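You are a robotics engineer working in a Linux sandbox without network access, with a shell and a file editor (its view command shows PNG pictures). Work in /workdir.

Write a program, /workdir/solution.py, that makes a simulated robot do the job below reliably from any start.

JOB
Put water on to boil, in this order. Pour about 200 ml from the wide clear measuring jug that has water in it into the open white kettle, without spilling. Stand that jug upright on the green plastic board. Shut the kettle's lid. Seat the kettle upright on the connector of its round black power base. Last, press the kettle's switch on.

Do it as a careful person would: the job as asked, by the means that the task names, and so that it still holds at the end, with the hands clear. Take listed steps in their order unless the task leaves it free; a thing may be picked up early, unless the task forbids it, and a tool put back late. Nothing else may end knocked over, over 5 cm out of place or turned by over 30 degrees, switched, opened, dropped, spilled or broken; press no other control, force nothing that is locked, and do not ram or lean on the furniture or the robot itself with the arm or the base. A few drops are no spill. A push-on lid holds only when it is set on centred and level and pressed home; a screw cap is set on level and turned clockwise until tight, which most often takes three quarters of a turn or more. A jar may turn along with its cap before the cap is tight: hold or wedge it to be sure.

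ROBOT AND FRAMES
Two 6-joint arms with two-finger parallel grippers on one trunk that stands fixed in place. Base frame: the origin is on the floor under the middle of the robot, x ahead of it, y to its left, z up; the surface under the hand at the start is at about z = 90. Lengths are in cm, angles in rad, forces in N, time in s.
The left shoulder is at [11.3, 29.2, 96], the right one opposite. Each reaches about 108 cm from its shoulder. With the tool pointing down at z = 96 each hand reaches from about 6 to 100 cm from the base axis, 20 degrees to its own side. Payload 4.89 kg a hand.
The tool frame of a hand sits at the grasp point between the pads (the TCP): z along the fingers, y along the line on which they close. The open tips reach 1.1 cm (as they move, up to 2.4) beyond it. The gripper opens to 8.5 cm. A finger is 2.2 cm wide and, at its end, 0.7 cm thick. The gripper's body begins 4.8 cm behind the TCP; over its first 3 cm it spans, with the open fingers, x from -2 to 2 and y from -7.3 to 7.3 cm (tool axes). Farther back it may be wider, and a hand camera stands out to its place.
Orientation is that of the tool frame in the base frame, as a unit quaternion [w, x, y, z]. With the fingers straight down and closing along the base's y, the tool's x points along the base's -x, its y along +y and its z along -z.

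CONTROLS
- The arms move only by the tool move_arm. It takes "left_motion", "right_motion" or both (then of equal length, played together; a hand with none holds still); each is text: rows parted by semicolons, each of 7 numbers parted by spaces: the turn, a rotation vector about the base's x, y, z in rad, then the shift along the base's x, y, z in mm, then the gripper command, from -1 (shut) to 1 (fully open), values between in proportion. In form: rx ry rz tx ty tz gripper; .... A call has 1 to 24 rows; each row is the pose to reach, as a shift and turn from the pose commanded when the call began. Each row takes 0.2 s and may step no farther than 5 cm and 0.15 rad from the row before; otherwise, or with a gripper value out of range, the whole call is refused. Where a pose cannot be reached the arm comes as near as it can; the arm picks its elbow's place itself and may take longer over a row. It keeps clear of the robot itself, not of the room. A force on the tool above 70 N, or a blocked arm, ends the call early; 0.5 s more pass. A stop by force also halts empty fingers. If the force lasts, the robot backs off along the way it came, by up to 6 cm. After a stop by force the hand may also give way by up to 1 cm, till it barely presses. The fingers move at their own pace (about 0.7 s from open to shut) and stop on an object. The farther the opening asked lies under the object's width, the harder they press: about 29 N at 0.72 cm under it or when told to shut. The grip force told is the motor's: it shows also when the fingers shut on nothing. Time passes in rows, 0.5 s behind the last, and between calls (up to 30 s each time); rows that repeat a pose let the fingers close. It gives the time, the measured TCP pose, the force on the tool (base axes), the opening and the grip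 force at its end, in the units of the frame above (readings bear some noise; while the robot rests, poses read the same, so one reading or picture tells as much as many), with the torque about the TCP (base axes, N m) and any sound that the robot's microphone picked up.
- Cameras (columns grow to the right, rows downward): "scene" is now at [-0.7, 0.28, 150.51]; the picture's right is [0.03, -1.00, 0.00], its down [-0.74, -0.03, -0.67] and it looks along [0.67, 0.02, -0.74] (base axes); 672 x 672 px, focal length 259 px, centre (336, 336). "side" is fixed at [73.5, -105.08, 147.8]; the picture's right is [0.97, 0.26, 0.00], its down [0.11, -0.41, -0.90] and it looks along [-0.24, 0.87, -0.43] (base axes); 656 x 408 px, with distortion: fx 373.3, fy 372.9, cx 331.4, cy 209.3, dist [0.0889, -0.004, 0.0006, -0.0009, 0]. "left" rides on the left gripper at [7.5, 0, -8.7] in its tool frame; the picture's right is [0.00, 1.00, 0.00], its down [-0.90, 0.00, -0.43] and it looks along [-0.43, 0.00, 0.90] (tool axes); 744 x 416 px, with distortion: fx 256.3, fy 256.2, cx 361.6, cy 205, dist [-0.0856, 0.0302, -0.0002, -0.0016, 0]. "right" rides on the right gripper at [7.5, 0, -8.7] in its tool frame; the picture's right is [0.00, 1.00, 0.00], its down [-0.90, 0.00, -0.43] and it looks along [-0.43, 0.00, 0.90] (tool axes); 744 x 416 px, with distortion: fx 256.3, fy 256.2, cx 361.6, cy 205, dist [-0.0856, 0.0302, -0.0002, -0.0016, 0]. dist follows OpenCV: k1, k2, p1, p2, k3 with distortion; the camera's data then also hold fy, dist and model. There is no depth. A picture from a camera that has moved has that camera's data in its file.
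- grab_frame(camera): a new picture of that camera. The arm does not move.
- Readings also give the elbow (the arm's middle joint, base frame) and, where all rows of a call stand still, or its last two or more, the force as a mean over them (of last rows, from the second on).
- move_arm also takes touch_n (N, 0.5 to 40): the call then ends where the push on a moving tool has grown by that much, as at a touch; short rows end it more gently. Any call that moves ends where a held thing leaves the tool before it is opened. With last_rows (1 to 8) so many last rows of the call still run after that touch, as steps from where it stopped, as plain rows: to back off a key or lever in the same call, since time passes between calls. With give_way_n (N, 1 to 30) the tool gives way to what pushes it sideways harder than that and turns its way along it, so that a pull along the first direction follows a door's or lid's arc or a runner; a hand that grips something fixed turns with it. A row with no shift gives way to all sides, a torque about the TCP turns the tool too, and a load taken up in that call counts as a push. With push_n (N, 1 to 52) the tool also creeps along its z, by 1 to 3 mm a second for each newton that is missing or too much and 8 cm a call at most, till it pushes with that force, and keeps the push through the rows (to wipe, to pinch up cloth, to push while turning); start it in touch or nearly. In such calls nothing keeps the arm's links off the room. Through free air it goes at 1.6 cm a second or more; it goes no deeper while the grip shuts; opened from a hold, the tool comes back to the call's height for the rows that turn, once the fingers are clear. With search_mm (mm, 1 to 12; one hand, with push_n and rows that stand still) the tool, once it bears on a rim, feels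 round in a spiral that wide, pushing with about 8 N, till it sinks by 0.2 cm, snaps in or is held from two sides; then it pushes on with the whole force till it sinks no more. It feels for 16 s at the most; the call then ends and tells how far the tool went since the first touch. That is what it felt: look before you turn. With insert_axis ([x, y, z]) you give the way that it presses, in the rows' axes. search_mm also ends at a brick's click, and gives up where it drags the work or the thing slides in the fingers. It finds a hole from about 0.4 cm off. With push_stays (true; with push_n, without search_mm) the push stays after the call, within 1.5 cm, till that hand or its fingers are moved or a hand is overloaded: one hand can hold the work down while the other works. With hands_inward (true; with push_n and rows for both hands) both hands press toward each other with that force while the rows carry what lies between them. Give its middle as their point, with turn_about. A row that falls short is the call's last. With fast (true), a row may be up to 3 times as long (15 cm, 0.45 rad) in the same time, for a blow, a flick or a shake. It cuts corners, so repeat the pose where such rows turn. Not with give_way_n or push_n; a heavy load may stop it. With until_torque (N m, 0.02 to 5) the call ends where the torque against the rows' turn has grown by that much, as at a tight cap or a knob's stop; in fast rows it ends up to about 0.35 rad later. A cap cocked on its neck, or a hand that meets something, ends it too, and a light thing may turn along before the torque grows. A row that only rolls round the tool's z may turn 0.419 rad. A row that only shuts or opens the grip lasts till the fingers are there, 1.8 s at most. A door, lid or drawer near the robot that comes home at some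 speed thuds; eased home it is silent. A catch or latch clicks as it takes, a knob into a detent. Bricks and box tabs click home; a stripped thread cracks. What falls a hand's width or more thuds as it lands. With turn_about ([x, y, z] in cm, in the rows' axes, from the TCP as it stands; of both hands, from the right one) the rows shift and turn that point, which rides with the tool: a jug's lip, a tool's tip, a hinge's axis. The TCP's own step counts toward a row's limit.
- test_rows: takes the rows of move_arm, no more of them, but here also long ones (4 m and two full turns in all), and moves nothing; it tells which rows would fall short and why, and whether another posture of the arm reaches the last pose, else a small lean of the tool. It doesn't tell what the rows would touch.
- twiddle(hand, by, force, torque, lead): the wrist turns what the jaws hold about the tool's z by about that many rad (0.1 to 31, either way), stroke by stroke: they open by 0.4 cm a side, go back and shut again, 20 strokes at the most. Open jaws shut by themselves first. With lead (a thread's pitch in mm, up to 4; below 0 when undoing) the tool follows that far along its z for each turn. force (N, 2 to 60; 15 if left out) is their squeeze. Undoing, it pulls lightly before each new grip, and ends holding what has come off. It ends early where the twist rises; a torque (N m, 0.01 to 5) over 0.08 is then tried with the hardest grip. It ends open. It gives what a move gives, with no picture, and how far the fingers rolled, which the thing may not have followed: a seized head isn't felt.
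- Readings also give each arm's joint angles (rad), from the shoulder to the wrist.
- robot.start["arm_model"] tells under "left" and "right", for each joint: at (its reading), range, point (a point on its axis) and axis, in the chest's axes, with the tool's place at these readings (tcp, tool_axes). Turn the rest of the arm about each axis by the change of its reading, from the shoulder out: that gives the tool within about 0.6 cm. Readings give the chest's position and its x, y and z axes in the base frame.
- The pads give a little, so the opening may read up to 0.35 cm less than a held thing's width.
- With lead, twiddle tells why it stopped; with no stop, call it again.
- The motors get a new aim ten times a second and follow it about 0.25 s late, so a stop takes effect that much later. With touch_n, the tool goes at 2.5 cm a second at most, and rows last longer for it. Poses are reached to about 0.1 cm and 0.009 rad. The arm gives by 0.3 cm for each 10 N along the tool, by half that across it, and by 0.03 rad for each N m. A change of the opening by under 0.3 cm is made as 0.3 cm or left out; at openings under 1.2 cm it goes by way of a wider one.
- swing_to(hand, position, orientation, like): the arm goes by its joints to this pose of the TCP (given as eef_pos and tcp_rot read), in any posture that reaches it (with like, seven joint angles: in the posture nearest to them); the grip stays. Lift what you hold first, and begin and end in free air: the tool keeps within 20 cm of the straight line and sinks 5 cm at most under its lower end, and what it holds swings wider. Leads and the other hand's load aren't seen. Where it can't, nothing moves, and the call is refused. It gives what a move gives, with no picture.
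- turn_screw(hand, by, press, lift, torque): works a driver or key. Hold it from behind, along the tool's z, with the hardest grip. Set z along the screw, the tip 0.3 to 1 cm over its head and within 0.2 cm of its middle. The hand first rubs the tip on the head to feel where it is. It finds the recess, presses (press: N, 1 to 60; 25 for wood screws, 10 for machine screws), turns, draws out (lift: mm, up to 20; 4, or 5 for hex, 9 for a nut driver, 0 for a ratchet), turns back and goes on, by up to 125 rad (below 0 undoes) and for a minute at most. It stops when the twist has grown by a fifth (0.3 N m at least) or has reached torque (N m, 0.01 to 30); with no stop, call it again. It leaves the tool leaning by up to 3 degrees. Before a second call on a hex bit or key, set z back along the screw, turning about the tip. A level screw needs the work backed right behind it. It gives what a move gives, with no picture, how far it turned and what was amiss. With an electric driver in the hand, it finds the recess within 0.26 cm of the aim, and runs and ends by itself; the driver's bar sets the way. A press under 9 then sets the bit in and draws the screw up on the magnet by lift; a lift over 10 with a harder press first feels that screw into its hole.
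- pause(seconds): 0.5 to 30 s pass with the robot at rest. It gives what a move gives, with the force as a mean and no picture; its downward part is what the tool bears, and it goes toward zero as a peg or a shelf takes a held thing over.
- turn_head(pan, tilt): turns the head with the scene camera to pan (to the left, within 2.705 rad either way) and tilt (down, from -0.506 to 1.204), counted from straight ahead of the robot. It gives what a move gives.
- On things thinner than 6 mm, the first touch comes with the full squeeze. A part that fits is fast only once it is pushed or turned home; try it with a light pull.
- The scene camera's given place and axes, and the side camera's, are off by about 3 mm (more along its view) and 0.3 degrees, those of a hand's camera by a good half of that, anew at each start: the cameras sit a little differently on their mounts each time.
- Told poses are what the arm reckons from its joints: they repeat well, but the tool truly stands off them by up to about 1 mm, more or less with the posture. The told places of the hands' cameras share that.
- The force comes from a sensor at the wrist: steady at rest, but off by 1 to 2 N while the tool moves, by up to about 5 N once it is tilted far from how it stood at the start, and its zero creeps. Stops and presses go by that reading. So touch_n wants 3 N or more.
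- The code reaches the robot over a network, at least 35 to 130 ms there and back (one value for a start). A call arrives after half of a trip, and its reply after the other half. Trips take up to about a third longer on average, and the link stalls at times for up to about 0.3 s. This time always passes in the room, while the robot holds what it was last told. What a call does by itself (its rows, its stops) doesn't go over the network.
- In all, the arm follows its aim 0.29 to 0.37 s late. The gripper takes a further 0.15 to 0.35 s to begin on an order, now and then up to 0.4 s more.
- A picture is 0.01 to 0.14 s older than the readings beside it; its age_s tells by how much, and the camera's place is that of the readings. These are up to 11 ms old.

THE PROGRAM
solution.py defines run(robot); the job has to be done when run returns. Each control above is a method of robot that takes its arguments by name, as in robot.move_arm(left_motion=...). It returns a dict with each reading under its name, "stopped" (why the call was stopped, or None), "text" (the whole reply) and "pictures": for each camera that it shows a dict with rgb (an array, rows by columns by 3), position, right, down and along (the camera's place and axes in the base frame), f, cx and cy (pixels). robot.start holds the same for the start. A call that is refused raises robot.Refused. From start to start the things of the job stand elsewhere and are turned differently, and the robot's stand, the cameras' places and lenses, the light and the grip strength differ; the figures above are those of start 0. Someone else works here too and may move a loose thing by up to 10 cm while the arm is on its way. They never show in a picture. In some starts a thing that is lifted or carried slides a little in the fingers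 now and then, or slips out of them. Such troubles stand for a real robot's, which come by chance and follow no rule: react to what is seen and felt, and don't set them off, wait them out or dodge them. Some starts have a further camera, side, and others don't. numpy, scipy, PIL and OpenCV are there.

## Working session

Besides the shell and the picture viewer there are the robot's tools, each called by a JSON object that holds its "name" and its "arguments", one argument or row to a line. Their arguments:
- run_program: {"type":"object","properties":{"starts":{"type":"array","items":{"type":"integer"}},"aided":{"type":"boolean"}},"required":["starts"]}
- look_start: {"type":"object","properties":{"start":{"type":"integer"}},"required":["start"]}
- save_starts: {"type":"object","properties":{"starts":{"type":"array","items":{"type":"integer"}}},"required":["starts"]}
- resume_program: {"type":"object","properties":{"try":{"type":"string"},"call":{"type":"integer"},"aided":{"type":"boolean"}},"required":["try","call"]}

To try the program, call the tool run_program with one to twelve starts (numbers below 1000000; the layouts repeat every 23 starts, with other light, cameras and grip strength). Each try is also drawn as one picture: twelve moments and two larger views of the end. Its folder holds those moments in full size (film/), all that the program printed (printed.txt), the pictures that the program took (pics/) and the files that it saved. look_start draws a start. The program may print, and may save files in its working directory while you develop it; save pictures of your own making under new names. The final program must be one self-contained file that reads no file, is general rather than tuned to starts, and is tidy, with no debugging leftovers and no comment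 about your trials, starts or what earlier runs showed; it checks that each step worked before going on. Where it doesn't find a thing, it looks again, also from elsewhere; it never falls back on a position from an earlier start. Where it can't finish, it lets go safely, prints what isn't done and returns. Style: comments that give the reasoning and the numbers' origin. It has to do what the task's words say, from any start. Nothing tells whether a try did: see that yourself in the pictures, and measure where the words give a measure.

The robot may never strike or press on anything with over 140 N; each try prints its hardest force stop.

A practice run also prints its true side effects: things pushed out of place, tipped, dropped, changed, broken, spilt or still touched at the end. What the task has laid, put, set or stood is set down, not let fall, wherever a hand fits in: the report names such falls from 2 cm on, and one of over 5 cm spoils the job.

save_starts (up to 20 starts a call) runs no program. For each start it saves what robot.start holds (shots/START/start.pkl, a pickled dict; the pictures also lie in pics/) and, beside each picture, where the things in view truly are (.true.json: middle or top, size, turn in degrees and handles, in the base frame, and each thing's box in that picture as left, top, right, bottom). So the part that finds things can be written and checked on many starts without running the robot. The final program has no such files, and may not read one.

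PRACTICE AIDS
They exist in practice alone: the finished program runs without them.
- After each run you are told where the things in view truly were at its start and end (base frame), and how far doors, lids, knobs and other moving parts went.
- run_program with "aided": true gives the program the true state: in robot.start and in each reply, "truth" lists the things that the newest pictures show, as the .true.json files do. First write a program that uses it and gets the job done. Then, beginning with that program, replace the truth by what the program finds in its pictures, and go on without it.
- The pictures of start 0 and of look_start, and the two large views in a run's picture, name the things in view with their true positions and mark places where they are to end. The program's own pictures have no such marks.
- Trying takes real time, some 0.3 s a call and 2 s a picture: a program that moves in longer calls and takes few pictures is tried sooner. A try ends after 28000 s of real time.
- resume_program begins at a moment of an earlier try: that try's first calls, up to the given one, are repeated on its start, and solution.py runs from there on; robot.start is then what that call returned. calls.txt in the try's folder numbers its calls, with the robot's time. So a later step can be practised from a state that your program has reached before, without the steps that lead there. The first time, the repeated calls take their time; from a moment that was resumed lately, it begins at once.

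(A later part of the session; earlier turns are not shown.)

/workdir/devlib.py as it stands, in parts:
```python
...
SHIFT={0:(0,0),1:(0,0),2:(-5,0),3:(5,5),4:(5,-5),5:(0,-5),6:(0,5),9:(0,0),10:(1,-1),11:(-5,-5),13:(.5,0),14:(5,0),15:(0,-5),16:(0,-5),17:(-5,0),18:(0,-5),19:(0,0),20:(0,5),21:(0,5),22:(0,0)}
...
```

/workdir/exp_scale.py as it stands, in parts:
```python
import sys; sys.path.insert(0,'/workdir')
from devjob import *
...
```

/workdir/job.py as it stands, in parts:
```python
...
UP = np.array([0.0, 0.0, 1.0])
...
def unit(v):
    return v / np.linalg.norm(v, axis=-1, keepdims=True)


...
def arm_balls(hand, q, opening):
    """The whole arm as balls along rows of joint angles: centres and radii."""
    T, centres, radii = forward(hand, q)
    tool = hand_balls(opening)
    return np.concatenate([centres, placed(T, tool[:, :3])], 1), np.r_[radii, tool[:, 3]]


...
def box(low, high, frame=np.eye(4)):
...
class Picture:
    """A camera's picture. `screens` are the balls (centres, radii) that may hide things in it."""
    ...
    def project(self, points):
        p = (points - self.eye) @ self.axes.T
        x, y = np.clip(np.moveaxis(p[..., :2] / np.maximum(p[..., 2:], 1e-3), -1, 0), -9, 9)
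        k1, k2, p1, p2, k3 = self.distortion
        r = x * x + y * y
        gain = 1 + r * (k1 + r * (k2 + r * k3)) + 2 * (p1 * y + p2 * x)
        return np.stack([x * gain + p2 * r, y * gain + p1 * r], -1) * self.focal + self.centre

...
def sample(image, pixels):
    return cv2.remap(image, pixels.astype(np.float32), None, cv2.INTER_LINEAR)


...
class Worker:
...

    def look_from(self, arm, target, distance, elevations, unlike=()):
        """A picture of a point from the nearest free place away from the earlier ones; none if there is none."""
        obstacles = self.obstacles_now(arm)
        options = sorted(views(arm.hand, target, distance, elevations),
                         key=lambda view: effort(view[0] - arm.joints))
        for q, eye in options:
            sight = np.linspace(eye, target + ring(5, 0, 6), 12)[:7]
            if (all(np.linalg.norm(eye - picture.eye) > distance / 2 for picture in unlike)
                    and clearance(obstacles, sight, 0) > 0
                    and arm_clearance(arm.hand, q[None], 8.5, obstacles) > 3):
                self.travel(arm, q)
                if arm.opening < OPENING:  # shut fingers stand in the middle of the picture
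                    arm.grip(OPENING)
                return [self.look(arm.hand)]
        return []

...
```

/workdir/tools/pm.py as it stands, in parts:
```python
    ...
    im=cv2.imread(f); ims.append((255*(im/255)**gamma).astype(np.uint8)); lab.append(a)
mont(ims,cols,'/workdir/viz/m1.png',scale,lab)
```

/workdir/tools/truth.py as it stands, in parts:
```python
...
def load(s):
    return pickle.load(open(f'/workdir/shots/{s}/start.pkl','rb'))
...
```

```bash
cd /workdir; grep -n "WEIGHED\|water\|Poured\|blocked" runs/020_start{0,11,6}/printed.txt | cut -c1-220; cat > tools/scale.py <<'E'
import json,glob,sys,cv2,numpy as np
sys.path.insert(0,'/workdir')
from job import *
tiles=[]
for d in sys.argv[1:]:
    M=json.load(open(f'runs/{d}/meta.json')); P=sorted(glob.glob(f'runs/{d}/pics/*.png')); P=[p for p in P if not p.split('/')[-1].startswith('000')]
    assert len(M)==len(P),(len(M),len(P))
    row=[]
    for m,p in zip(M,P):
        if m['by'][-1]=='look_from' and m['by'][-2]=='attempt':
            c=json.load(open(p[:-3]+'json')); im=cv2.imread(p); c['rgb']=im
            pic=Picture(c,None); s=np.array(m['T']['kitchen scale']['centre'])
            u,v=np.meshgrid(np.linspace(7,-7,280),np.linspace(-5,-11,120))
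            g=np.dstack([s[0]+v,s[1]+u,np.full_like(u,91.85)])
            t=sample(im,pic.project(g)); cv2.putText(t,f'{d[4:]} {m["n"]} {m["water"]}',(2,14),0,0.42,(0,0,255),1); row.append(t)
    while len(row)<6: row.append(np.zeros_like(row[0]))
    tiles.append(np.hstack(row[:6]))
cv2.imwrite('viz/m1.png',np.vstack(tiles))
E
python tools/scale.py 020_start0 020_start11 020_start6
```

```text
runs/020_start0/printed.txt:23:[38] t=105.8 WEIGHED None None
runs/020_start0/printed.txt:31:[56] t=143.7 water 246.0
runs/020_start0/printed.txt:33:   [57] t=147.7 stopped in row 6 (left hand): the arm was blocked; the commanded pose  [] [73.67, 66.55, 112.8] [0.4, 1.1, -4.0]
runs/020_start0/printed.txt:38:   [61] t=156.0 stopped in row 4 (left hand): the arm was blocked (hand on something o [] [71.66, 52.99, 115.08] [0.1, 0.8, -3.9]
runs/020_start0/printed.txt:41:   [62] t=158.4 stopped in row 5 (left hand): the arm was blocked; the commanded pose  [] [70.58, 51.89, 114.97] [-0.5, 0.2, -3.5]
runs/020_start0/printed.txt:44:   [63] t=160.2 stopped in row 4 (left hand): the arm was blocked; the commanded pose  [] [69.81, 51.06, 115.13] [-0.1, 0.7, -4.1]
runs/020_start0/printed.txt:60:[93] t=239.6 water 48.0
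runs/020_start0/printed.txt:61:Poured about 198 of 246 ml.
runs/020_start0/printed.txt:79:   [125] t=317.1 stopped in row 3 (left hand): the arm was blocked (hand on something o [] [70.81, 61.49, 115.16] [-0.6, 0.9, -1.7]
runs/020_start0/printed.txt:82:   [126] t=320.8 stopped in row 2 (left hand): the arm was blocked; the commanded pose  [] [71.0, 61.66, 114.92] [-0.1, 0.6, -2.1]
runs/020_start0/printed.txt:93:[142] t=354.6 WEIGHED 246.0 48.0
runs/020_start11/printed.txt:20:[35] t=94.0 WEIGHED None None
runs/020_start11/printed.txt:28:[53] t=132.9 water 266.0
runs/020_start11/printed.txt:30:   [54] t=136.2 stopped in row 2 (left hand): the arm was blocked; the commanded pose  [] [68.78, 61.81, 112.48] [0.2, 0.0, -4.4]
runs/020_start11/printed.txt:47:[81] t=197.4 water 64.0
runs/020_start11/printed.txt:48:Poured about 202 of 266 ml.
runs/020_start11/printed.txt:58:[99] t=234.8 WEIGHED 266.0 64.0
runs/020_start11/printed.txt:89:[156] t=364.5 WEIGHED 266.0 0.0
runs/020_start6/printed.txt:41:[76] t=215.6 WEIGHED None None
runs/020_start6/printed.txt:49:[95] t=256.9 water 250.0
runs/020_start6/printed.txt:51:   [96] t=261.2 stopped in row 11 (left hand): the arm was blocked; the commanded pose [] [69.92, 67.08, 114.98] [2.4, 1.4, -1.2]
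runs/020_start6/printed.txt:54:   [97] t=263.4 stopped in row 6 (left hand): the arm was blocked (hand on something o [] [69.18, 65.43, 114.98] [1.0, -0.3, -2.4]
runs/020_start6/printed.txt:61:   [104] t=275.0 stopped in row 7 (left hand): the arm was blocked; the commanded pose  [] [68.07, 54.36, 120.5] [-0.1, -0.3, -3.7]
runs/020_start6/printed.txt:75:[127] t=326.4 water 56.0
runs/020_start6/printed.txt:76:Poured about 194 of 250 ml.
runs/020_start6/printed.txt:81:   [132] t=339.6 stopped in row 7 (left hand): the arm was blocked (hand on something o [] [67.99, 65.45, 115.46] [0.2, 0.3, -2.0]
runs/020_start6/printed.txt:89:[146] t=369.4 WEIGHED 250.0 56.0
runs/020_start6/printed.txt:98:   [162] t=406.0 stopped in row 9 (left hand): the arm was blocked (hand on something o [] [68.92, 66.59, 113.75] [0.3, -0.2, -0.9]
runs/020_start6/printed.txt:118:   [191] t=480.6 stopped in row 9 (left hand): the arm was blocked (hand on something o [] [69.77, 65.94, 115.91] [0.5, 0.0, -1.1]
runs/020_start6/printed.txt:122:   [194] t=488.4 stopped in row 11 (left hand): the arm was blocked (hand on something  [] [71.18, 69.45, 114.89] [0.2, 0.6, -2.3]
runs/020_start6/printed.txt:130:[208] t=517.0 WEIGHED 250.0 0.0
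```

View /workdir/viz/m1.png

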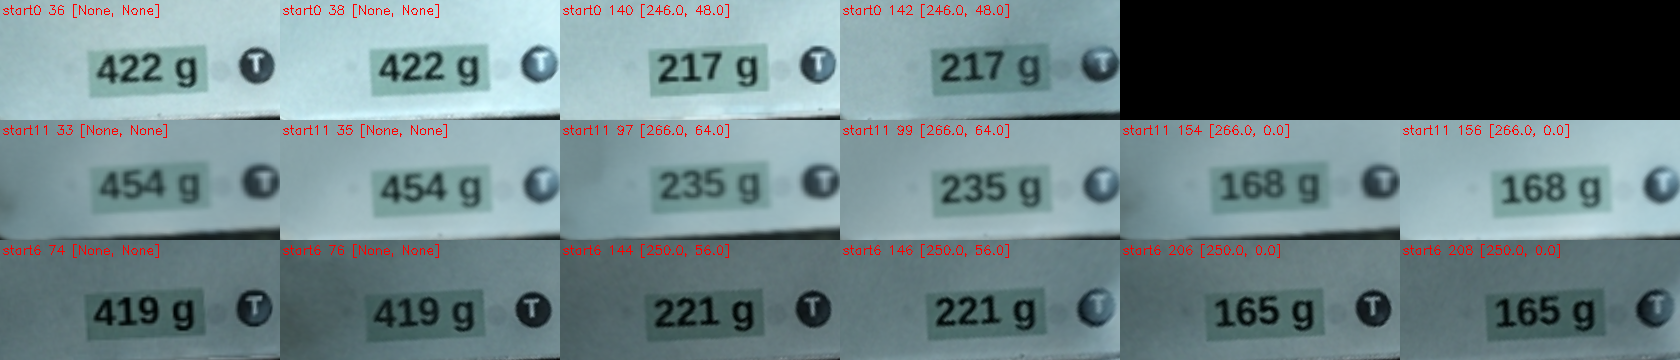

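```bash
cd /workdir; sed -n 24,48p runs/020_start0/printed.txt | cut -c1-250; sed -n 44,64p runs/020_start6/printed.txt | cut -c1-250; cat > tools/blk.py <<'E'
import json,sys
sys.path.insert(0,'/workdir')
from devlib import *
for d,ns in (('020_start0',(56,60,124)),('020_start11',(53,)),('020_start6',(95,103,131,161,190,193))):
    M=json.load(open(f'runs/{d}/meta.json'))
    for n in ns:
        m=[m for m in M if m['n']<=n][-1]
        q=np.delete(m['r']['left_joint angles'],2); c,r=arm_balls('left',q[None],2); c=c[0]-m['corner']
        cup=box((-31.5,-60,51.3),(0,0,200))(c)-r; k=cup.argmin()
        print(d,m['n'],q,'tcp',np.array(m['r']['left_eef_pos']),'nearest',k,c[k],cup[k].round(1),'elbow',c[13])
E
python tools/blk.py
```

```text
[38] t=105.8 ===== pour
[41] t=108.9   spot jug look_closely/locate 2 [73.8 68.4 91.8] y-90 t0.0 err [ 0.03 -0.03  0.05] [0.  0.  0.2] ev 59
[41] t=108.9 take left the jug 55 cam 1.0
[44] t=119.5   spot jug take/locate 1 [73.9 68.2 91.8] y-90 t0.0 err [0.23 0.07 0.05] [ 0.   0.  -0.3] ev 35
[50] t=130.9   hold [73.8 68.1 94.6] y-90 t0.4 err [0.07 0.01 0.01] [-0.2  0.7 -0.3] grip [ 7.79 12.74] 55.2 2.12
[53] t=138.4   hold [73.9 68.2 97. ] y-91 t29.7 err [ 0.12  0.05 -0.08] [0.4 0.4 0.1] grip [ 7.78 12.8 ] 55.0 2.16
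[56] t=143.7   hold [73.9 68.1 97.5] y-91 t37.1 err [ 0.16 -0.01 -0.15] [-0.4  0.6 -0.6] grip [ 7.78 12.86] 54.8 2.16
[56] t=143.7 water 246.0
[56] t=143.7 carry to the kettle [ 65.17  20.77 106.42] -38 route 24 z 106.0
   [57] t=147.7 stopped in row 6 (left hand): the arm was blocked; the commanded pose  [] [73.67, 66.55, 112.8] [0.4, 1.1, -4.0]
Going on from a new look: the arm has stopped short with the jug.
[57] t=147.7 carry to the kettle [ 67.35  24.22 106.42] -27 route 21 z 106.0
[59] t=151.7   hold [ 71.8  54.8 100.1] y-72 t30.2 err [ 0.19 -0.03 -0.25] [-0.8  0.  -1.3] grip [ 7.78 12.86] 54.8 2.16
[60] t=151.7   spot kettle carry/watch 2 [48.5 33.9 90. ] y109 t0.0 err [-0.13  0.04  0.  ] [ 0.   0.  -0.7] ev 54
   [61] t=156.0 stopped in row 4 (left hand): the arm was blocked (hand on something o [] [71.66, 52.99, 115.08] [0.1, 0.8, -3.9]
Going on from a new look: the arm has stopped short with the jug.
[61] t=156.0 carry to the kettle [ 65.17  20.77 106.42] -38 route 18 z 107.0
   [62] t=158.4 stopped in row 5 (left hand): the arm was blocked; the commanded pose  [] [70.58, 51.89, 114.97] [-0.5, 0.2, -3.5]
Going on from a new look: the arm has stopped short with the jug.
[62] t=158.4 carry to the kettle [ 65.17  20.77 106.42] -38 route 18 z 107.0
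   [63] t=160.2 stopped in row 4 (left hand): the arm was blocked; the commanded pose  [] [69.81, 51.06, 115.13] [-0.1, 0.7, -4.1]
Going on from a new look: the arm has stopped short with the jug.
[63] t=160.2 carry to the kettle [ 65.17  20.77 106.42] -38 route 17 z 107.0
[65] t=163.7   hold [ 66.   37.3 107. ] y-51 t30.3 err [ 0.15 -0.04 -0.15] [0.3 0.1 0.1] grip [ 7.8  12.87] 54.6 2.16
[66] t=163.7   spot kettle carry/watch 2 [48.6 33.9 90. ] y110 t0.0 err [-0.11 -0.1   0.  ] [ 0.   0.  -0.4] ev 44
[79] t=219.7 take left the jug 55 cam 1.0
[83] t=234.0   spot jug take/locate 1 [73.4 73.  91.8] y-91 t0.0 err [ 0.05 -0.08  0.05] [ 0.   0.  -0.7] ev 22
[89] t=244.6   hold [73.4 73.1 94.7] y-90 t0.4 err [-0.   -0.15 -0.04] [-0.2 -0.3  0.5] grip [ 8.06 12.62] 54.6 2.18
[92] t=251.8   hold [73.4 73.1 97.2] y-91 t29.7 err [-0.12 -0.1  -0.08] [ 0.2 -0.2 -0. ] grip [ 8.05 12.65] 54.7 2.18
[95] t=256.9   hold [73.5 73.2 97.7] y-91 t36.8 err [-0.1  -0.01 -0.03] [ 1.  -0.2  0.5] grip [ 8.03 12.67] 54.6 2.18
[95] t=256.9 water 250.0
[95] t=256.9 carry to the kettle [ 67.24  52.29 106.45] 31 route 26 z 107.0
   [96] t=261.2 stopped in row 11 (left hand): the arm was blocked; the commanded pose [] [69.92, 67.08, 114.98] [2.4, 1.4, -1.2]
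Going on from a new look: the arm has stopped short with the jug.
[96] t=261.2 carry to the kettle [ 67.24  52.29 106.45] 31 route 20 z 106.0
   [97] t=263.4 stopped in row 6 (left hand): the arm was blocked (hand on something o [] [69.18, 65.43, 114.98] [1.0, -0.3, -2.4]
Going on from a new look: the arm has stopped short with the jug.
[97] t=263.4 carry to the kettle [ 67.24  52.29 106.45] 31 route 18 z 106.0
[99] t=265.8   hold [ 68.5  62.2 101.8] y-28 t30.2 err [-0.1   0.13 -0.08] [ 0.4 -0.  -0.2] grip [ 8.05 12.68] 54.6 2.18
[100] t=265.8   spot kettle carry/watch 2 [49.5 41.7 90. ] y-180 t0.0 err [-0.01 -0.34  0.  ] [0.  0.  1.4] ev 51
[102] t=271.1   hold [ 67.7  56.8 104.3] y4 t29.9 err [-0.04  0.21 -0.09] [-0.2  0.1 -1. ] grip [ 8.05 12.68] 54.6 2.18
[103] t=271.1   spot kettle carry/watch 2 [49.1 41.2 90. ] y180 t0.0 err [0.39 0.1  0.  ] [0.  0.  1.2] ev 36
   [104] t=275.0 stopped in row 7 (left hand): the arm was blocked; the commanded pose  [] [68.07, 54.36, 120.5] [-0.1, -0.3, -3.7]
Going on from a new look: the arm has stopped short with the jug.
[104] t=275.0 carry to the kettle [ 67.24  52.29 106.45] 31 route 5 z 106.0
[106] t=276.8   hold [ 66.8  52.8 106.3] y31 t29.7 err [ 0.03  0.23 -0.15] [ 0.  -0.2 -0.7] grip [ 8.04 12.66] 54.4 2.18
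020_start0 56 [-0.58  0.59  0.85  1.42  1.54 -2.15] tcp [ 73.92  69.63 112.44] nearest 31 [-35.94 -13.85  48.68] 0.7 elbow [-79.48 -36.53  41.41]
020_start0 60 [-0.36  0.41  1.04  1.46  1.66 -1.6 ] tcp [ 71.98  54.61 115.16] nearest 31 [-37.14 -31.97  51.4 ] 1.1 elbow [-84.78 -44.27  44.89]
020_start0 124 [-0.46  0.41  1.06  1.5   1.65 -1.94] tcp [ 70.65  61.3  115.2 ] nearest 31 [-38.73 -24.94  51.12] 2.7 elbow [-84.78 -42.28  44.94]
020_start11 53 [-0.5   0.37  1.17  1.54  1.59  1.09] tcp [ 68.88  61.9  112.52] nearest 31 [-35.7  -17.78  48.7 ] 0.4 elbow [-81.17 -37.15  45.59]
020_start6 95 [-0.64  0.63  0.77  1.39  1.54 -2.22] tcp [ 73.42  74.35 112.63] nearest 31 [-36.19 -14.23  48.93] 0.8 elbow [-78.24 -39.18  40.39]
020_start6 103 [-0.43  0.41  0.92  1.24  1.6  -0.34] tcp [ 68.32  56.75 119.35] nearest 31 [-38.54 -32.3   55.43] 2.5 elbow [-84.44 -47.83  44.98]
020_start6 131 [-0.51  0.38  1.03  1.36  1.66 -1.2 ] tcp [ 66.79  62.89 117.59] nearest 31 [-40.62 -27.74  53.7 ] 4.6 elbow [-85.65 -47.    45.55]
020_start6 161 [-0.57  0.55  0.91  1.5   1.65 -2.05] tcp [ 72.79  71.42 112.79] nearest 31 [-36.27 -20.07  48.98] 0.8 elbow [-80.1  -42.27  42.23]
020_start6 190 [-0.5   0.41  0.97  1.31  1.7  -1.1 ] tcp [ 66.77  63.46 117.58] nearest 31 [-39.31 -27.62  53.47] 3.3 elbow [-84.44 -46.47  44.98]
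020_start6 193 [-0.44  0.26  1.09  1.39  1.78 -1.72] tcp [ 63.83  59.72 122.37] nearest 31 [-44.12 -34.64  58.01] 8.1 elbow [-90.   -50.27  47.1 ]
```

View /workdir/runs/020_start6/film.png

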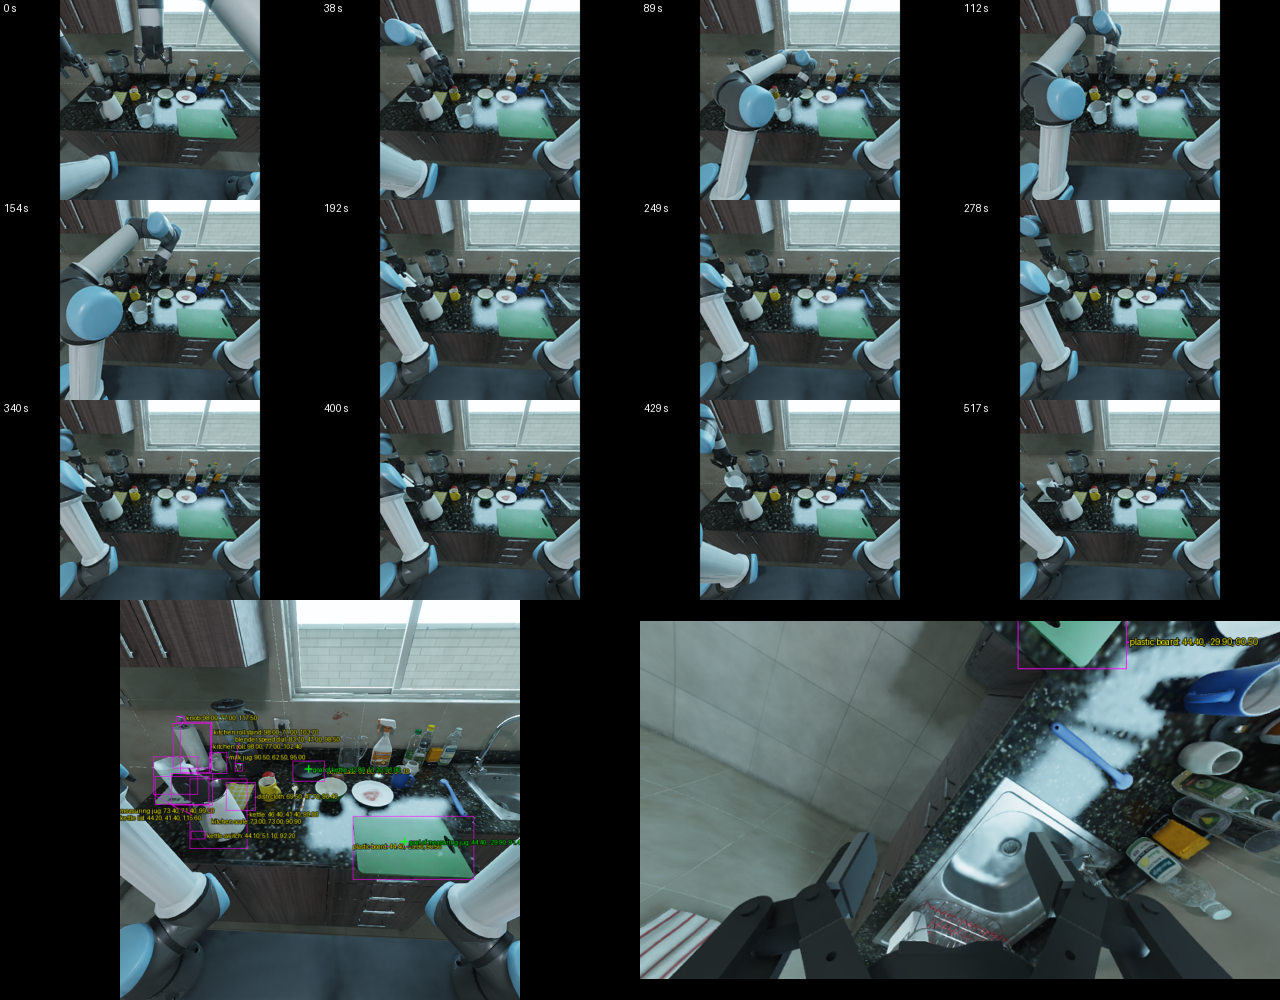

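```bash
cd /workdir; cat > tools/cup.py <<'E'
import json,sys,glob
sys.path.insert(0,'/workdir')
from devlib import *
def load(d,n,cam):
    M=json.load(open(f'runs/{d}/meta.json')); P=[p for p in sorted(glob.glob(f'runs/{d}/pics/*.png')) if not p.split('/')[-1].startswith('000')]
    m,p=[(m,p) for m,p in zip(M,P) if m['n']==n][0]
    c=json.load(open(p[:-3]+'json')); im=cv2.imread(p); c['rgb']=im
    return m,Picture(c,None),im
out=[]
for d,n in (('020_start0',60),('020_start6',103),('020_start6',100)):
    m,pic,im=load(d,n,'scene'); S=3
    im=cv2.resize((255*(im/255)**0.7).astype(np.uint8),None,fx=S,fy=S,interpolation=cv2.INTER_CUBIC)
    q=np.delete(m['r']['left_joint angles'],2); c,r=arm_balls('left',q[None],2)
    raw=im.copy()
    for k in range(22,40):
        v=unit(c[0,k]-pic.eye); a=unit(np.cross(v,UP)); b=np.cross(v,a); t=np.linspace(0,6.3,40)[:,None]
        cv2.polylines(im,[((pic.project(c[0,k]+r[k]*(a*np.cos(t)+b*np.sin(t)))+.5)*S).astype(np.int32)],True,(0,255,0),1)
    C=np.array(m['corner'])
    for seg in (((-31.5,-60,51.3),(-31.5,0,51.3)),((-31.5,-60,51.3),(-31.5,-60,90)),((-31.5,-60,51.3),(0,-60,51.3))):
        cv2.polylines(im,[((pic.project(C+np.array(seg))+.5)*S).astype(np.int32)],False,(0,0,255),1)
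    out.append(np.vstack([raw[:600,:660],im[:600,:660]]))
cv2.imwrite('viz/m1.png',np.hstack(out))
E
python tools/cup.py
```

```text
(no output)
```

View /workdir/viz/m1.png

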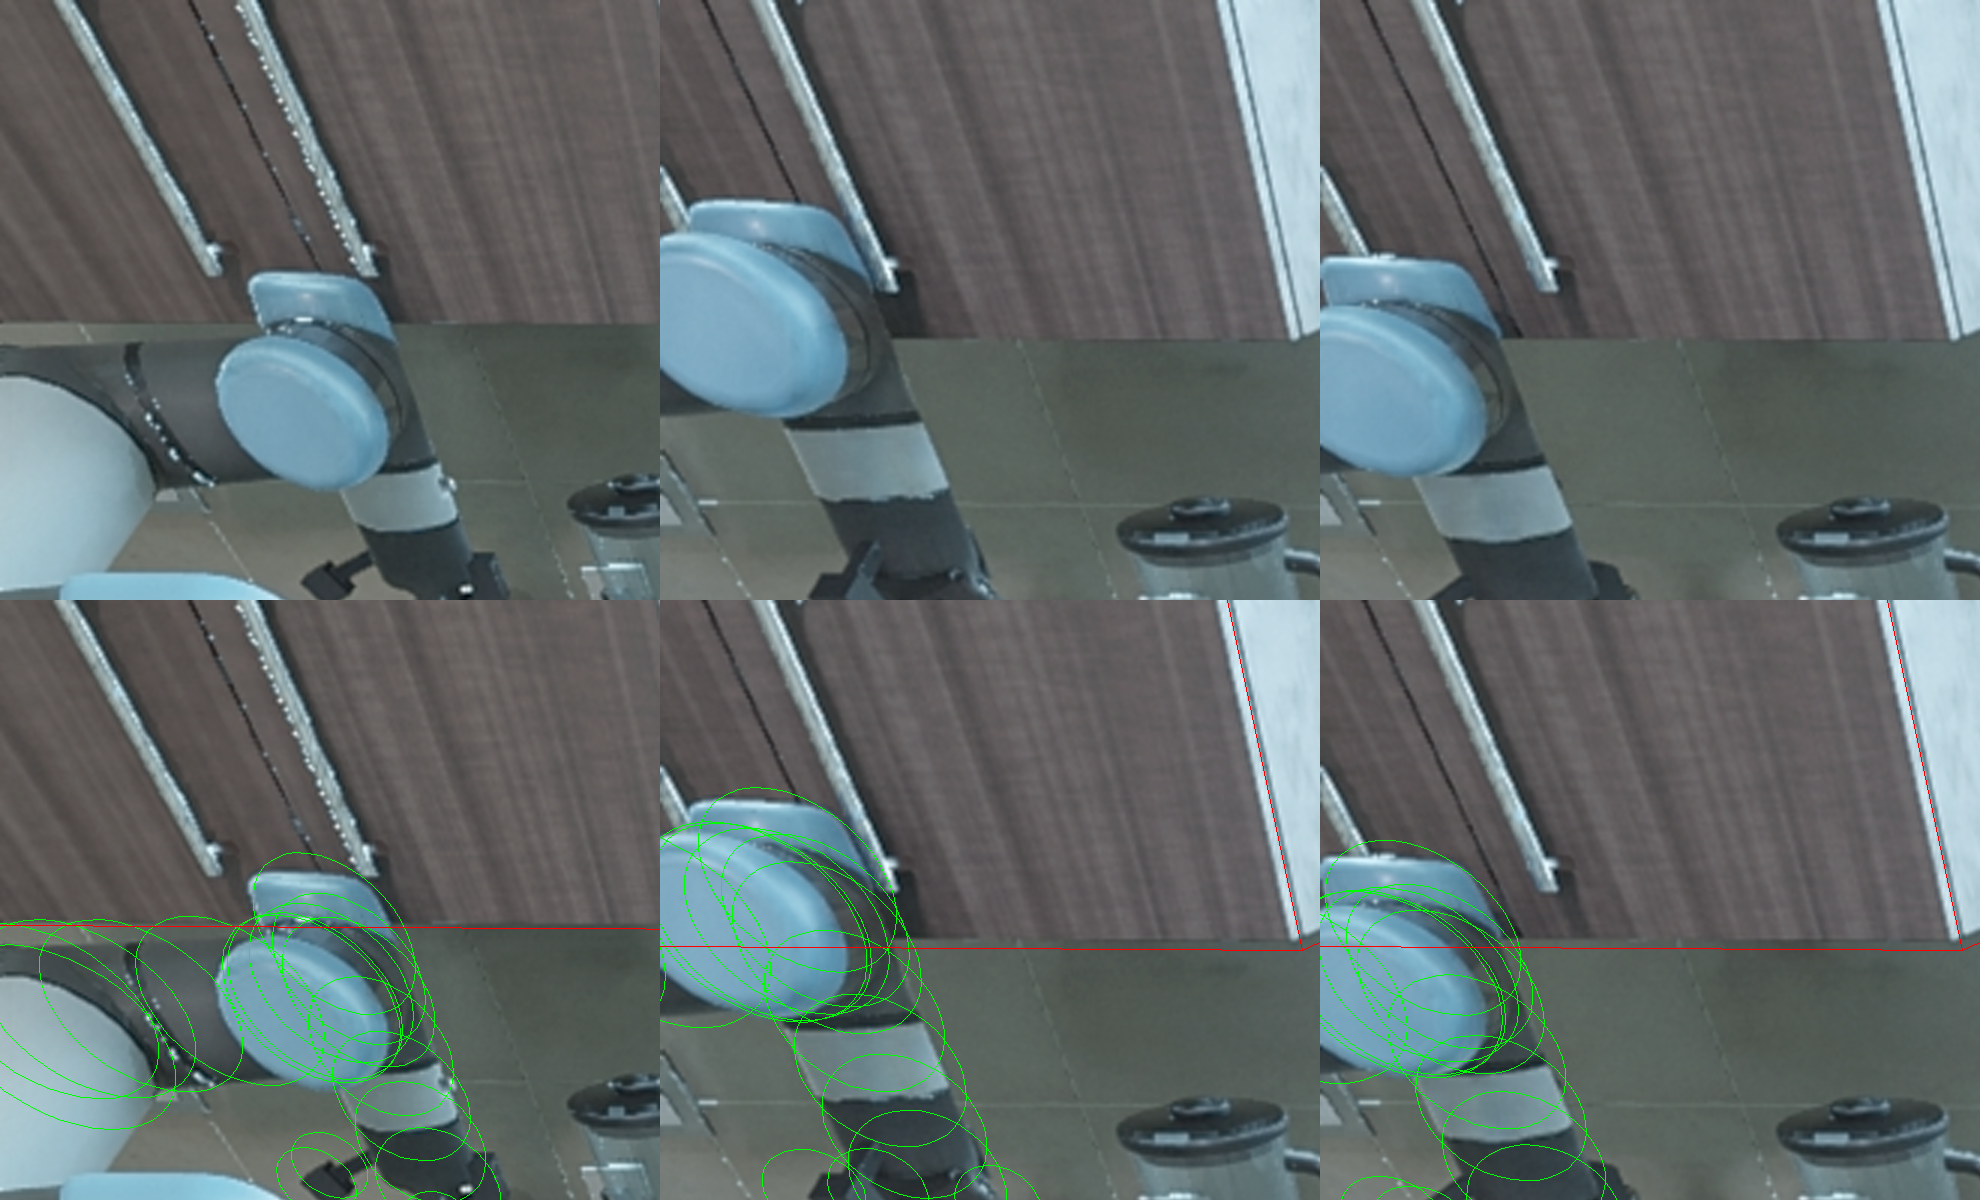

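```bash
cd /workdir; cat > tools/cup2.py <<'E'
import json,sys,glob,os
sys.path.insert(0,'/workdir')
from devlib import *
out=[]
for s in (0,13,11,6,14,2,3,4):
    p=f'shots/{s}/pics/000_side.png'
    if not os.path.exists(p): continue
    c=json.load(open(p[:-3]+'json')); im=cv2.imread(p); c['rgb']=im; pic=Picture(c,None)
    C=np.array([110+SHIFT[s][0],84.2+SHIFT[s][1],90]); S=8
    mid=pic.project(C+np.array([(-31.5,-45,56)]))[0].astype(int)
    print(s,pic.eye-C,mid)
    x0,y0=max(mid[0]-35,0),max(mid[1]-25,0)
    im=cv2.resize((255*(im[y0:y0+55,x0:x0+60]/255)**0.7).astype(np.uint8),None,fx=S,fy=S,interpolation=cv2.INTER_CUBIC)
    for seg,col in ((((-31.5,-60,51.3),(-31.5,0,51.3)),(0,0,255)),(((-31.5,-60,51.3),(-31.5,-60,90)),(0,0,255)),(((-31.5,-60,51.3),(0,-60,51.3)),(0,0,255)),(((-35,-33.5,54.5),(-35,-33.5,58)),(0,255,0)),(((-35,-26,54.5),(-35,-26,58)),(0,255,0))):
        cv2.polylines(im,[((pic.project(C+np.linspace(*np.array(seg),10))+.5-(x0,y0))*S).astype(np.int32)],False,col,1)
    out.append(im)
cv2.imwrite('viz/m1.png',np.hstack(out[:4]))
E
python tools/cup2.py
```

```text
0 [ -36.5  -189.28   57.8 ] [461  34]
13 [-111.53  -17.52   58.89] [ -7 -42]
11 [-78.78  33.    67.82] [136  57]
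6 [-81.76   9.65  47.74] [106  16]
14 [ -26.21 -191.12   53.08] [465  31]
2 [-103.23   -5.11   55.99] [23  0]
3 [ -82.13 -213.83   72.27] [383  33]
4 [ -32.09 -189.16   40.9 ] [468  32]
```

View /workdir/viz/m1.png

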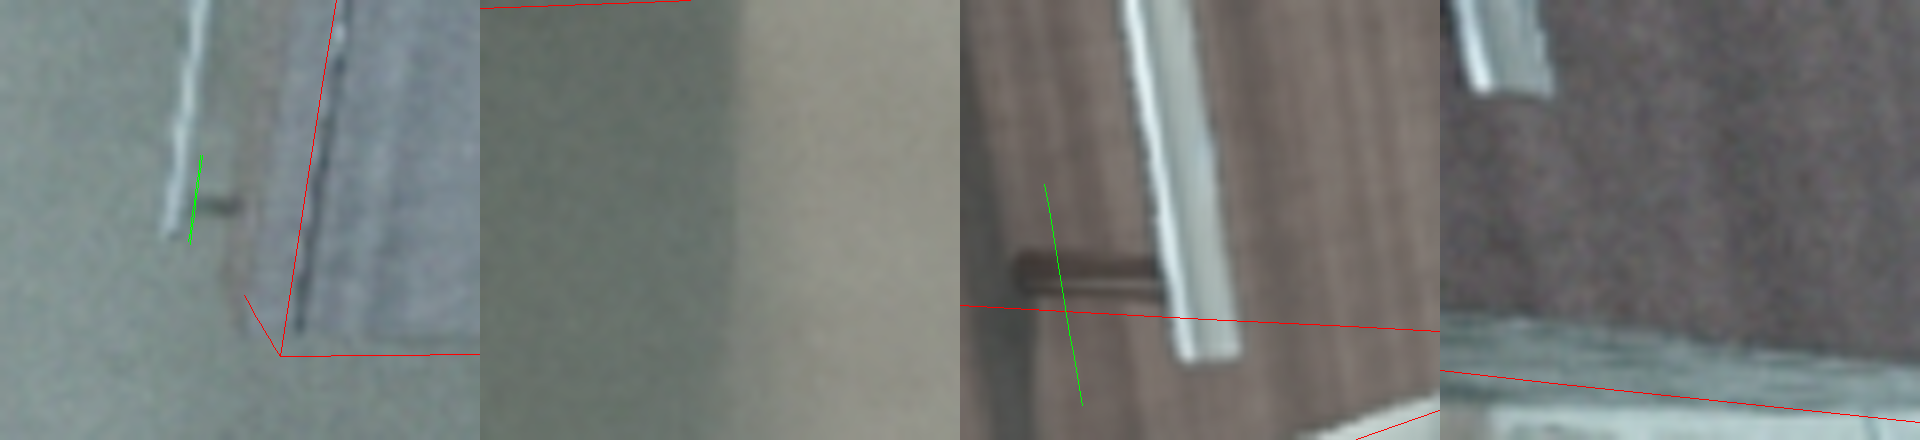

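```bash
cd /workdir; cat > tools/t1.py <<'E'
import json,sys,glob
sys.path.insert(0,'/workdir')
from devlib import *
def load(d,n):
    M=json.load(open(f'runs/{d}/meta.json')); P=[p for p in sorted(glob.glob(f'runs/{d}/pics/*.png')) if not p.split('/')[-1].startswith('000')]
    m,p=[(m,p) for m,p in zip(M,P) if m['n']==n][0]
    c=json.load(open(p[:-3]+'json')); im=cv2.imread(p); c['rgb']=im
    return m,Picture(c,None),im
m,pic,im=load('020_start0',60)
for px in ((212,275),(368,275)):
    d=np.r_[(np.array(px)/3-.5-pic.centre)/pic.focal,1]@pic.axes; e=pic.eye-m['corner']; print(e+d*(-36.3-e[0])/d[0])
E
python tools/t1.py; sed -n 20,48p runs/020_start11/printed.txt | cut -c1-200; sed -n 8,29p runs/017_start11/printed.txt | cut -c1-200; cat tools/ev.py
```

```text
[-36.3  -24.37  54.68]
[-36.3  -35.77  54.71]
[35] t=94.0 WEIGHED None None
[35] t=94.0 ===== pour
[38] t=97.1   spot jug look_closely/locate 2 [68.8 63.  91.8] y91 t0.0 err [-0.02 -0.17  0.05] [0.  0.  0.2] ev 45
[38] t=97.1 take left the jug 55 cam 1.0
[41] t=107.8   spot jug take/locate 1 [68.8 63.  91.8] y91 t0.0 err [-0.03 -0.19  0.05] [0.  0.  0.2] ev 40
[47] t=119.3   hold [68.9 63.1 94.7] y91 t0.4 err [-0.1  -0.05  0.08] [-0.1  0.7 -0.2] grip [ 7.95 12.6 ] 54.5 2.17
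[50] t=127.8   hold [68.9 63.1 97.3] y91 t30.3 err [-0.1  -0.15  0.07] [0.3 0.2 0.3] grip [ 7.93 12.56] 54.2 2.17
[53] t=132.9   hold [68.9 63.1 97.7] y91 t36.9 err [ 0.07 -0.08  0.03] [ 1.  -0.3  0.8] grip [ 7.91 12.56] 54.2 2.17
[53] t=132.9 water 266.0
[53] t=132.9 carry to the kettle [ 61.3   24.47 106.54] 30 route 23 z 107.0
   [54] t=136.2 stopped in row 2 (left hand): the arm was blocked; the commanded pose  [] [68.78, 61.81, 112.48] [0.2, 0.0, -4.4]
Going on from a new look: the arm has stopped short with the jug.
[54] t=136.2 carry to the kettle [ 61.3   24.47 106.54] 30 route 23 z 107.0
[56] t=140.2   hold [ 64.2  52.4 101.1] y75 t29.9 err [ 0.11 -0.11  0.01] [ 0.4 -0.6  0.7] grip [ 7.9  12.54] 54.1 2.17
[57] t=140.2   spot kettle carry/watch 2 [42.9 14.1 90. ] y166 t0.0 err [ 0.11 -0.1   0.  ] [0.  0.  0.3] ev 34
[59] t=145.9   hold [ 58.   37.4 105.8] y52 t29.6 err [ 0.1  -0.14  0.06] [ 0.2 -0.2  0.1] grip [ 7.89 12.59] 54.2 2.17
[60] t=145.9   spot kettle carry/watch 2 [42.9 14.1 90. ] y166 t0.0 err [ 0.1 -0.1  0. ] [0.  0.  0.2] ev 34
[62] t=151.4   hold [ 61.3  24.5 106.5] y30 t30.1 err [-0.03 -0.14  0.07] [ 0.1  0.4 -0.3] grip [ 7.86 12.62] 54.3 2.17
[63] t=151.4   spot kettle carry/watch 2 [43.  14.1 90. ] y166 t0.0 err [ 0.05 -0.12  0.  ] [0. 0. 0.] ev 32
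[66] t=157.3   hold [ 58.   22.6 111.8] y30 t53.7 err [ 0.05 -0.16 -0.02] [-0.2  0.1 -0.3] grip [ 7.84 12.66] 54.5 2.17
[66] t=157.3   spot kettle tip_out/watch 2 [42.9 14.1 90. ] y166 t0.0 err [ 0.12 -0.1   0.  ] [0.  0.  0.2] ev 32
[68] t=165.3   hold [ 58.2  22.7 113. ] y30 t60.7 err [ 0.03 -0.23 -0.07] [-1.3 -0.2 -0.8] grip [ 7.83 12.7 ] 54.5 2.17
[70] t=171.1   hold [ 58.2  22.8 114.1] y29 t67.7 err [-0.01 -0.01 -0.05] [1.3 0.4 0.2] grip [ 7.82 12.72] 54.6 2.17
[72] t=177.0   hold [ 58.   22.5 115.3] y32 t74.5 err [ 0.05 -0.2  -0.04] [-0.5  0.3  0.4] grip [ 7.82 12.73] 54.7 2.17
[74] t=183.2   hold [ 58.   22.5 115.4] y33 t74.5 err [ 0.06 -0.2  -0.03] [-0.5  0.3  0.6] grip [ 7.82 12.73] 54.7 2.17
[78] t=192.0   hold [ 61.3  24.4 106.6] y30 t29.9 err [ 0.05 -0.1  -0.05] [ 0.4 -0.2  0.6] grip [ 7.83 12.71] 54.6 2.17
[81] t=197.4   hold [ 61.3  24.4 107.1] y30 t36.9 err [ 0.11 -0.14 -0.07] [-0.1 -0.3  0.1] grip [ 7.83 12.71] 54.6 2.17
[81] t=197.4 water 64.0
Poured about 202 of 266 ml.
[4] t=28.4 take right the jug 55 cam 1.0
[8] t=41.8   spot jug take/locate 1 [40.1 -6.2 90. ] y-38 t0.0 err [-0.16 -0.13  0.05] [0.  0.  0.1] ev 36
[14] t=52.7   hold [40.  -6.3 93. ] y-37 t0.1 err [-0.01 -0.06  0.04] [-0.1 -0.   1.2] grip [ 7.87 12.66] 55.4 2.17
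[17] t=59.5   hold [39.8 -6.3 95.5] y-37 t29.7 err [ 0.02 -0.    0.14] [0.3 0.3 0.8] grip [ 7.89 12.64] 55.4 2.17
[20] t=64.7   hold [40.  -6.3 96. ] y-37 t37.4 err [-0.02  0.07  0.18] [0.2 0.1 0.2] grip [ 7.88 12.64] 55.4 2.17
[20] t=64.7 water 284.0
[20] t=64.7 carry to the kettle [ 54.12  -3.89 106.64] -58 route 12 z 107.0
[22] t=68.0   hold [ 45.3  -5.3 100. ] y-45 t29.9 err [-0.03  0.06  0.16] [0.6 0.3 0.5] grip [ 7.9  12.65] 55.3 2.17
[23] t=68.0   spot kettle carry/watch 2 [42.9 14.  90. ] y165 t0.0 err [ 0.09 -0.05  0.  ] [ 0.   0.  -0.4] ev 39
[25] t=73.0   hold [ 54.1  -3.9 106.7] y-58 t30.1 err [-0.1  -0.04  0.21] [0.4 0.2 0.8] grip [ 7.9  12.62] 55.2 2.17
[26] t=73.0   spot kettle carry/watch 2 [42.9 14.1 90. ] y166 t0.0 err [ 0.11 -0.11  0.  ] [0.  0.  0.3] ev 37
[29] t=80.0   hold [ 52.1  -0.7 111.8] y-59 t53.0 err [-0.07  0.03  0.21] [ 0.2 -0.2  0. ] grip [ 7.9  12.62] 55.2 2.17
[29] t=80.0   spot kettle tip_out/watch 2 [42.9 14.1 90. ] y166 t0.0 err [ 0.1  -0.17  0.  ] [0.  0.  0.8] ev 34
[31] t=88.5   hold [ 52.3  -0.9 112.8] y-59 t59.8 err [-0.03  0.04  0.23] [ 0.2 -0.2 -0.4] grip [ 7.89 12.63] 55.3 2.17
[33] t=94.6   hold [ 52.3  -1.1 114. ] y-59 t67.0 err [-0.06 -0.08  0.24] [-1.1  0.4 -0.6] grip [ 7.89 12.63] 55.3 2.17
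[35] t=99.9   hold [ 52.2  -0.7 115.1] y-58 t73.0 err [-0.1  -0.27  0.3 ] [-2.3  0.3 -0.8] grip [ 7.89 12.63] 55.3 2.17
[37] t=106.2   hold [ 52.2  -0.7 115.1] y-58 t73.0 err [-0.1  -0.3   0.31] [-2.4  0.4 -0.8] grip [ 7.89 12.63] 55.3 2.17
[41] t=115.0   hold [ 54.1  -3.9 106.6] y-58 t29.9 err [-0.06 -0.04  0.15] [0.  0.2 0.2] grip [ 7.9  12.61] 55.3 2.17
[44] t=120.5   hold [ 54.1  -3.8 107.2] y-58 t36.9 err [-0.01  0.03  0.15] [ 0.1 -0.4  0.2] grip [ 7.89 12.61] 55.3 2.17
[44] t=120.5 water 76.0
Poured about 208 of 284 ml.
[44] t=120.5 ===== stand_jug_on_board
import sys,glob,json; sys.path[:0]=['/workdir/tools','/workdir']
from vis import *; from cam import loadpic
def records(run):
    run=glob.glob(f'/workdir/runs/{run}*')[0]
    meta=json.load(open(run+'/meta.json')); files=sorted((f for f in glob.glob(run+'/pics/*.png') if not f.split('/')[-1].startswith('000')),key=lambda f:int(f.split('/')[-1].split('_')[0]))
    files=files[-len(meta):]
    out=[]
    for m,f in zip(meta,files):
        assert f.endswith(m['camera']+'.png'),(f,m['camera'])
        p=Picture(loadpic(f),screens(m['r'])); m['file']=f; m['at']={k:np.array(v) for k,v in m['at'].items()}
        if m['grip'] is not None: m['grip']=np.array(m['grip'])
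        out.append((p,m))
    return out
def perr(A,P):
    D=np.linalg.inv(P)@A; return np.r_[D[:3,3],np.degrees(Rotation.from_matrix(D[:3,:3]).as_rotvec())].round(2)
if __name__=='__main__':
    for k,(p,m) in enumerate(records(sys.argv[1])): print(k,m['n'],m['file'].split('/')[-1],m['by'],m['held'])
```

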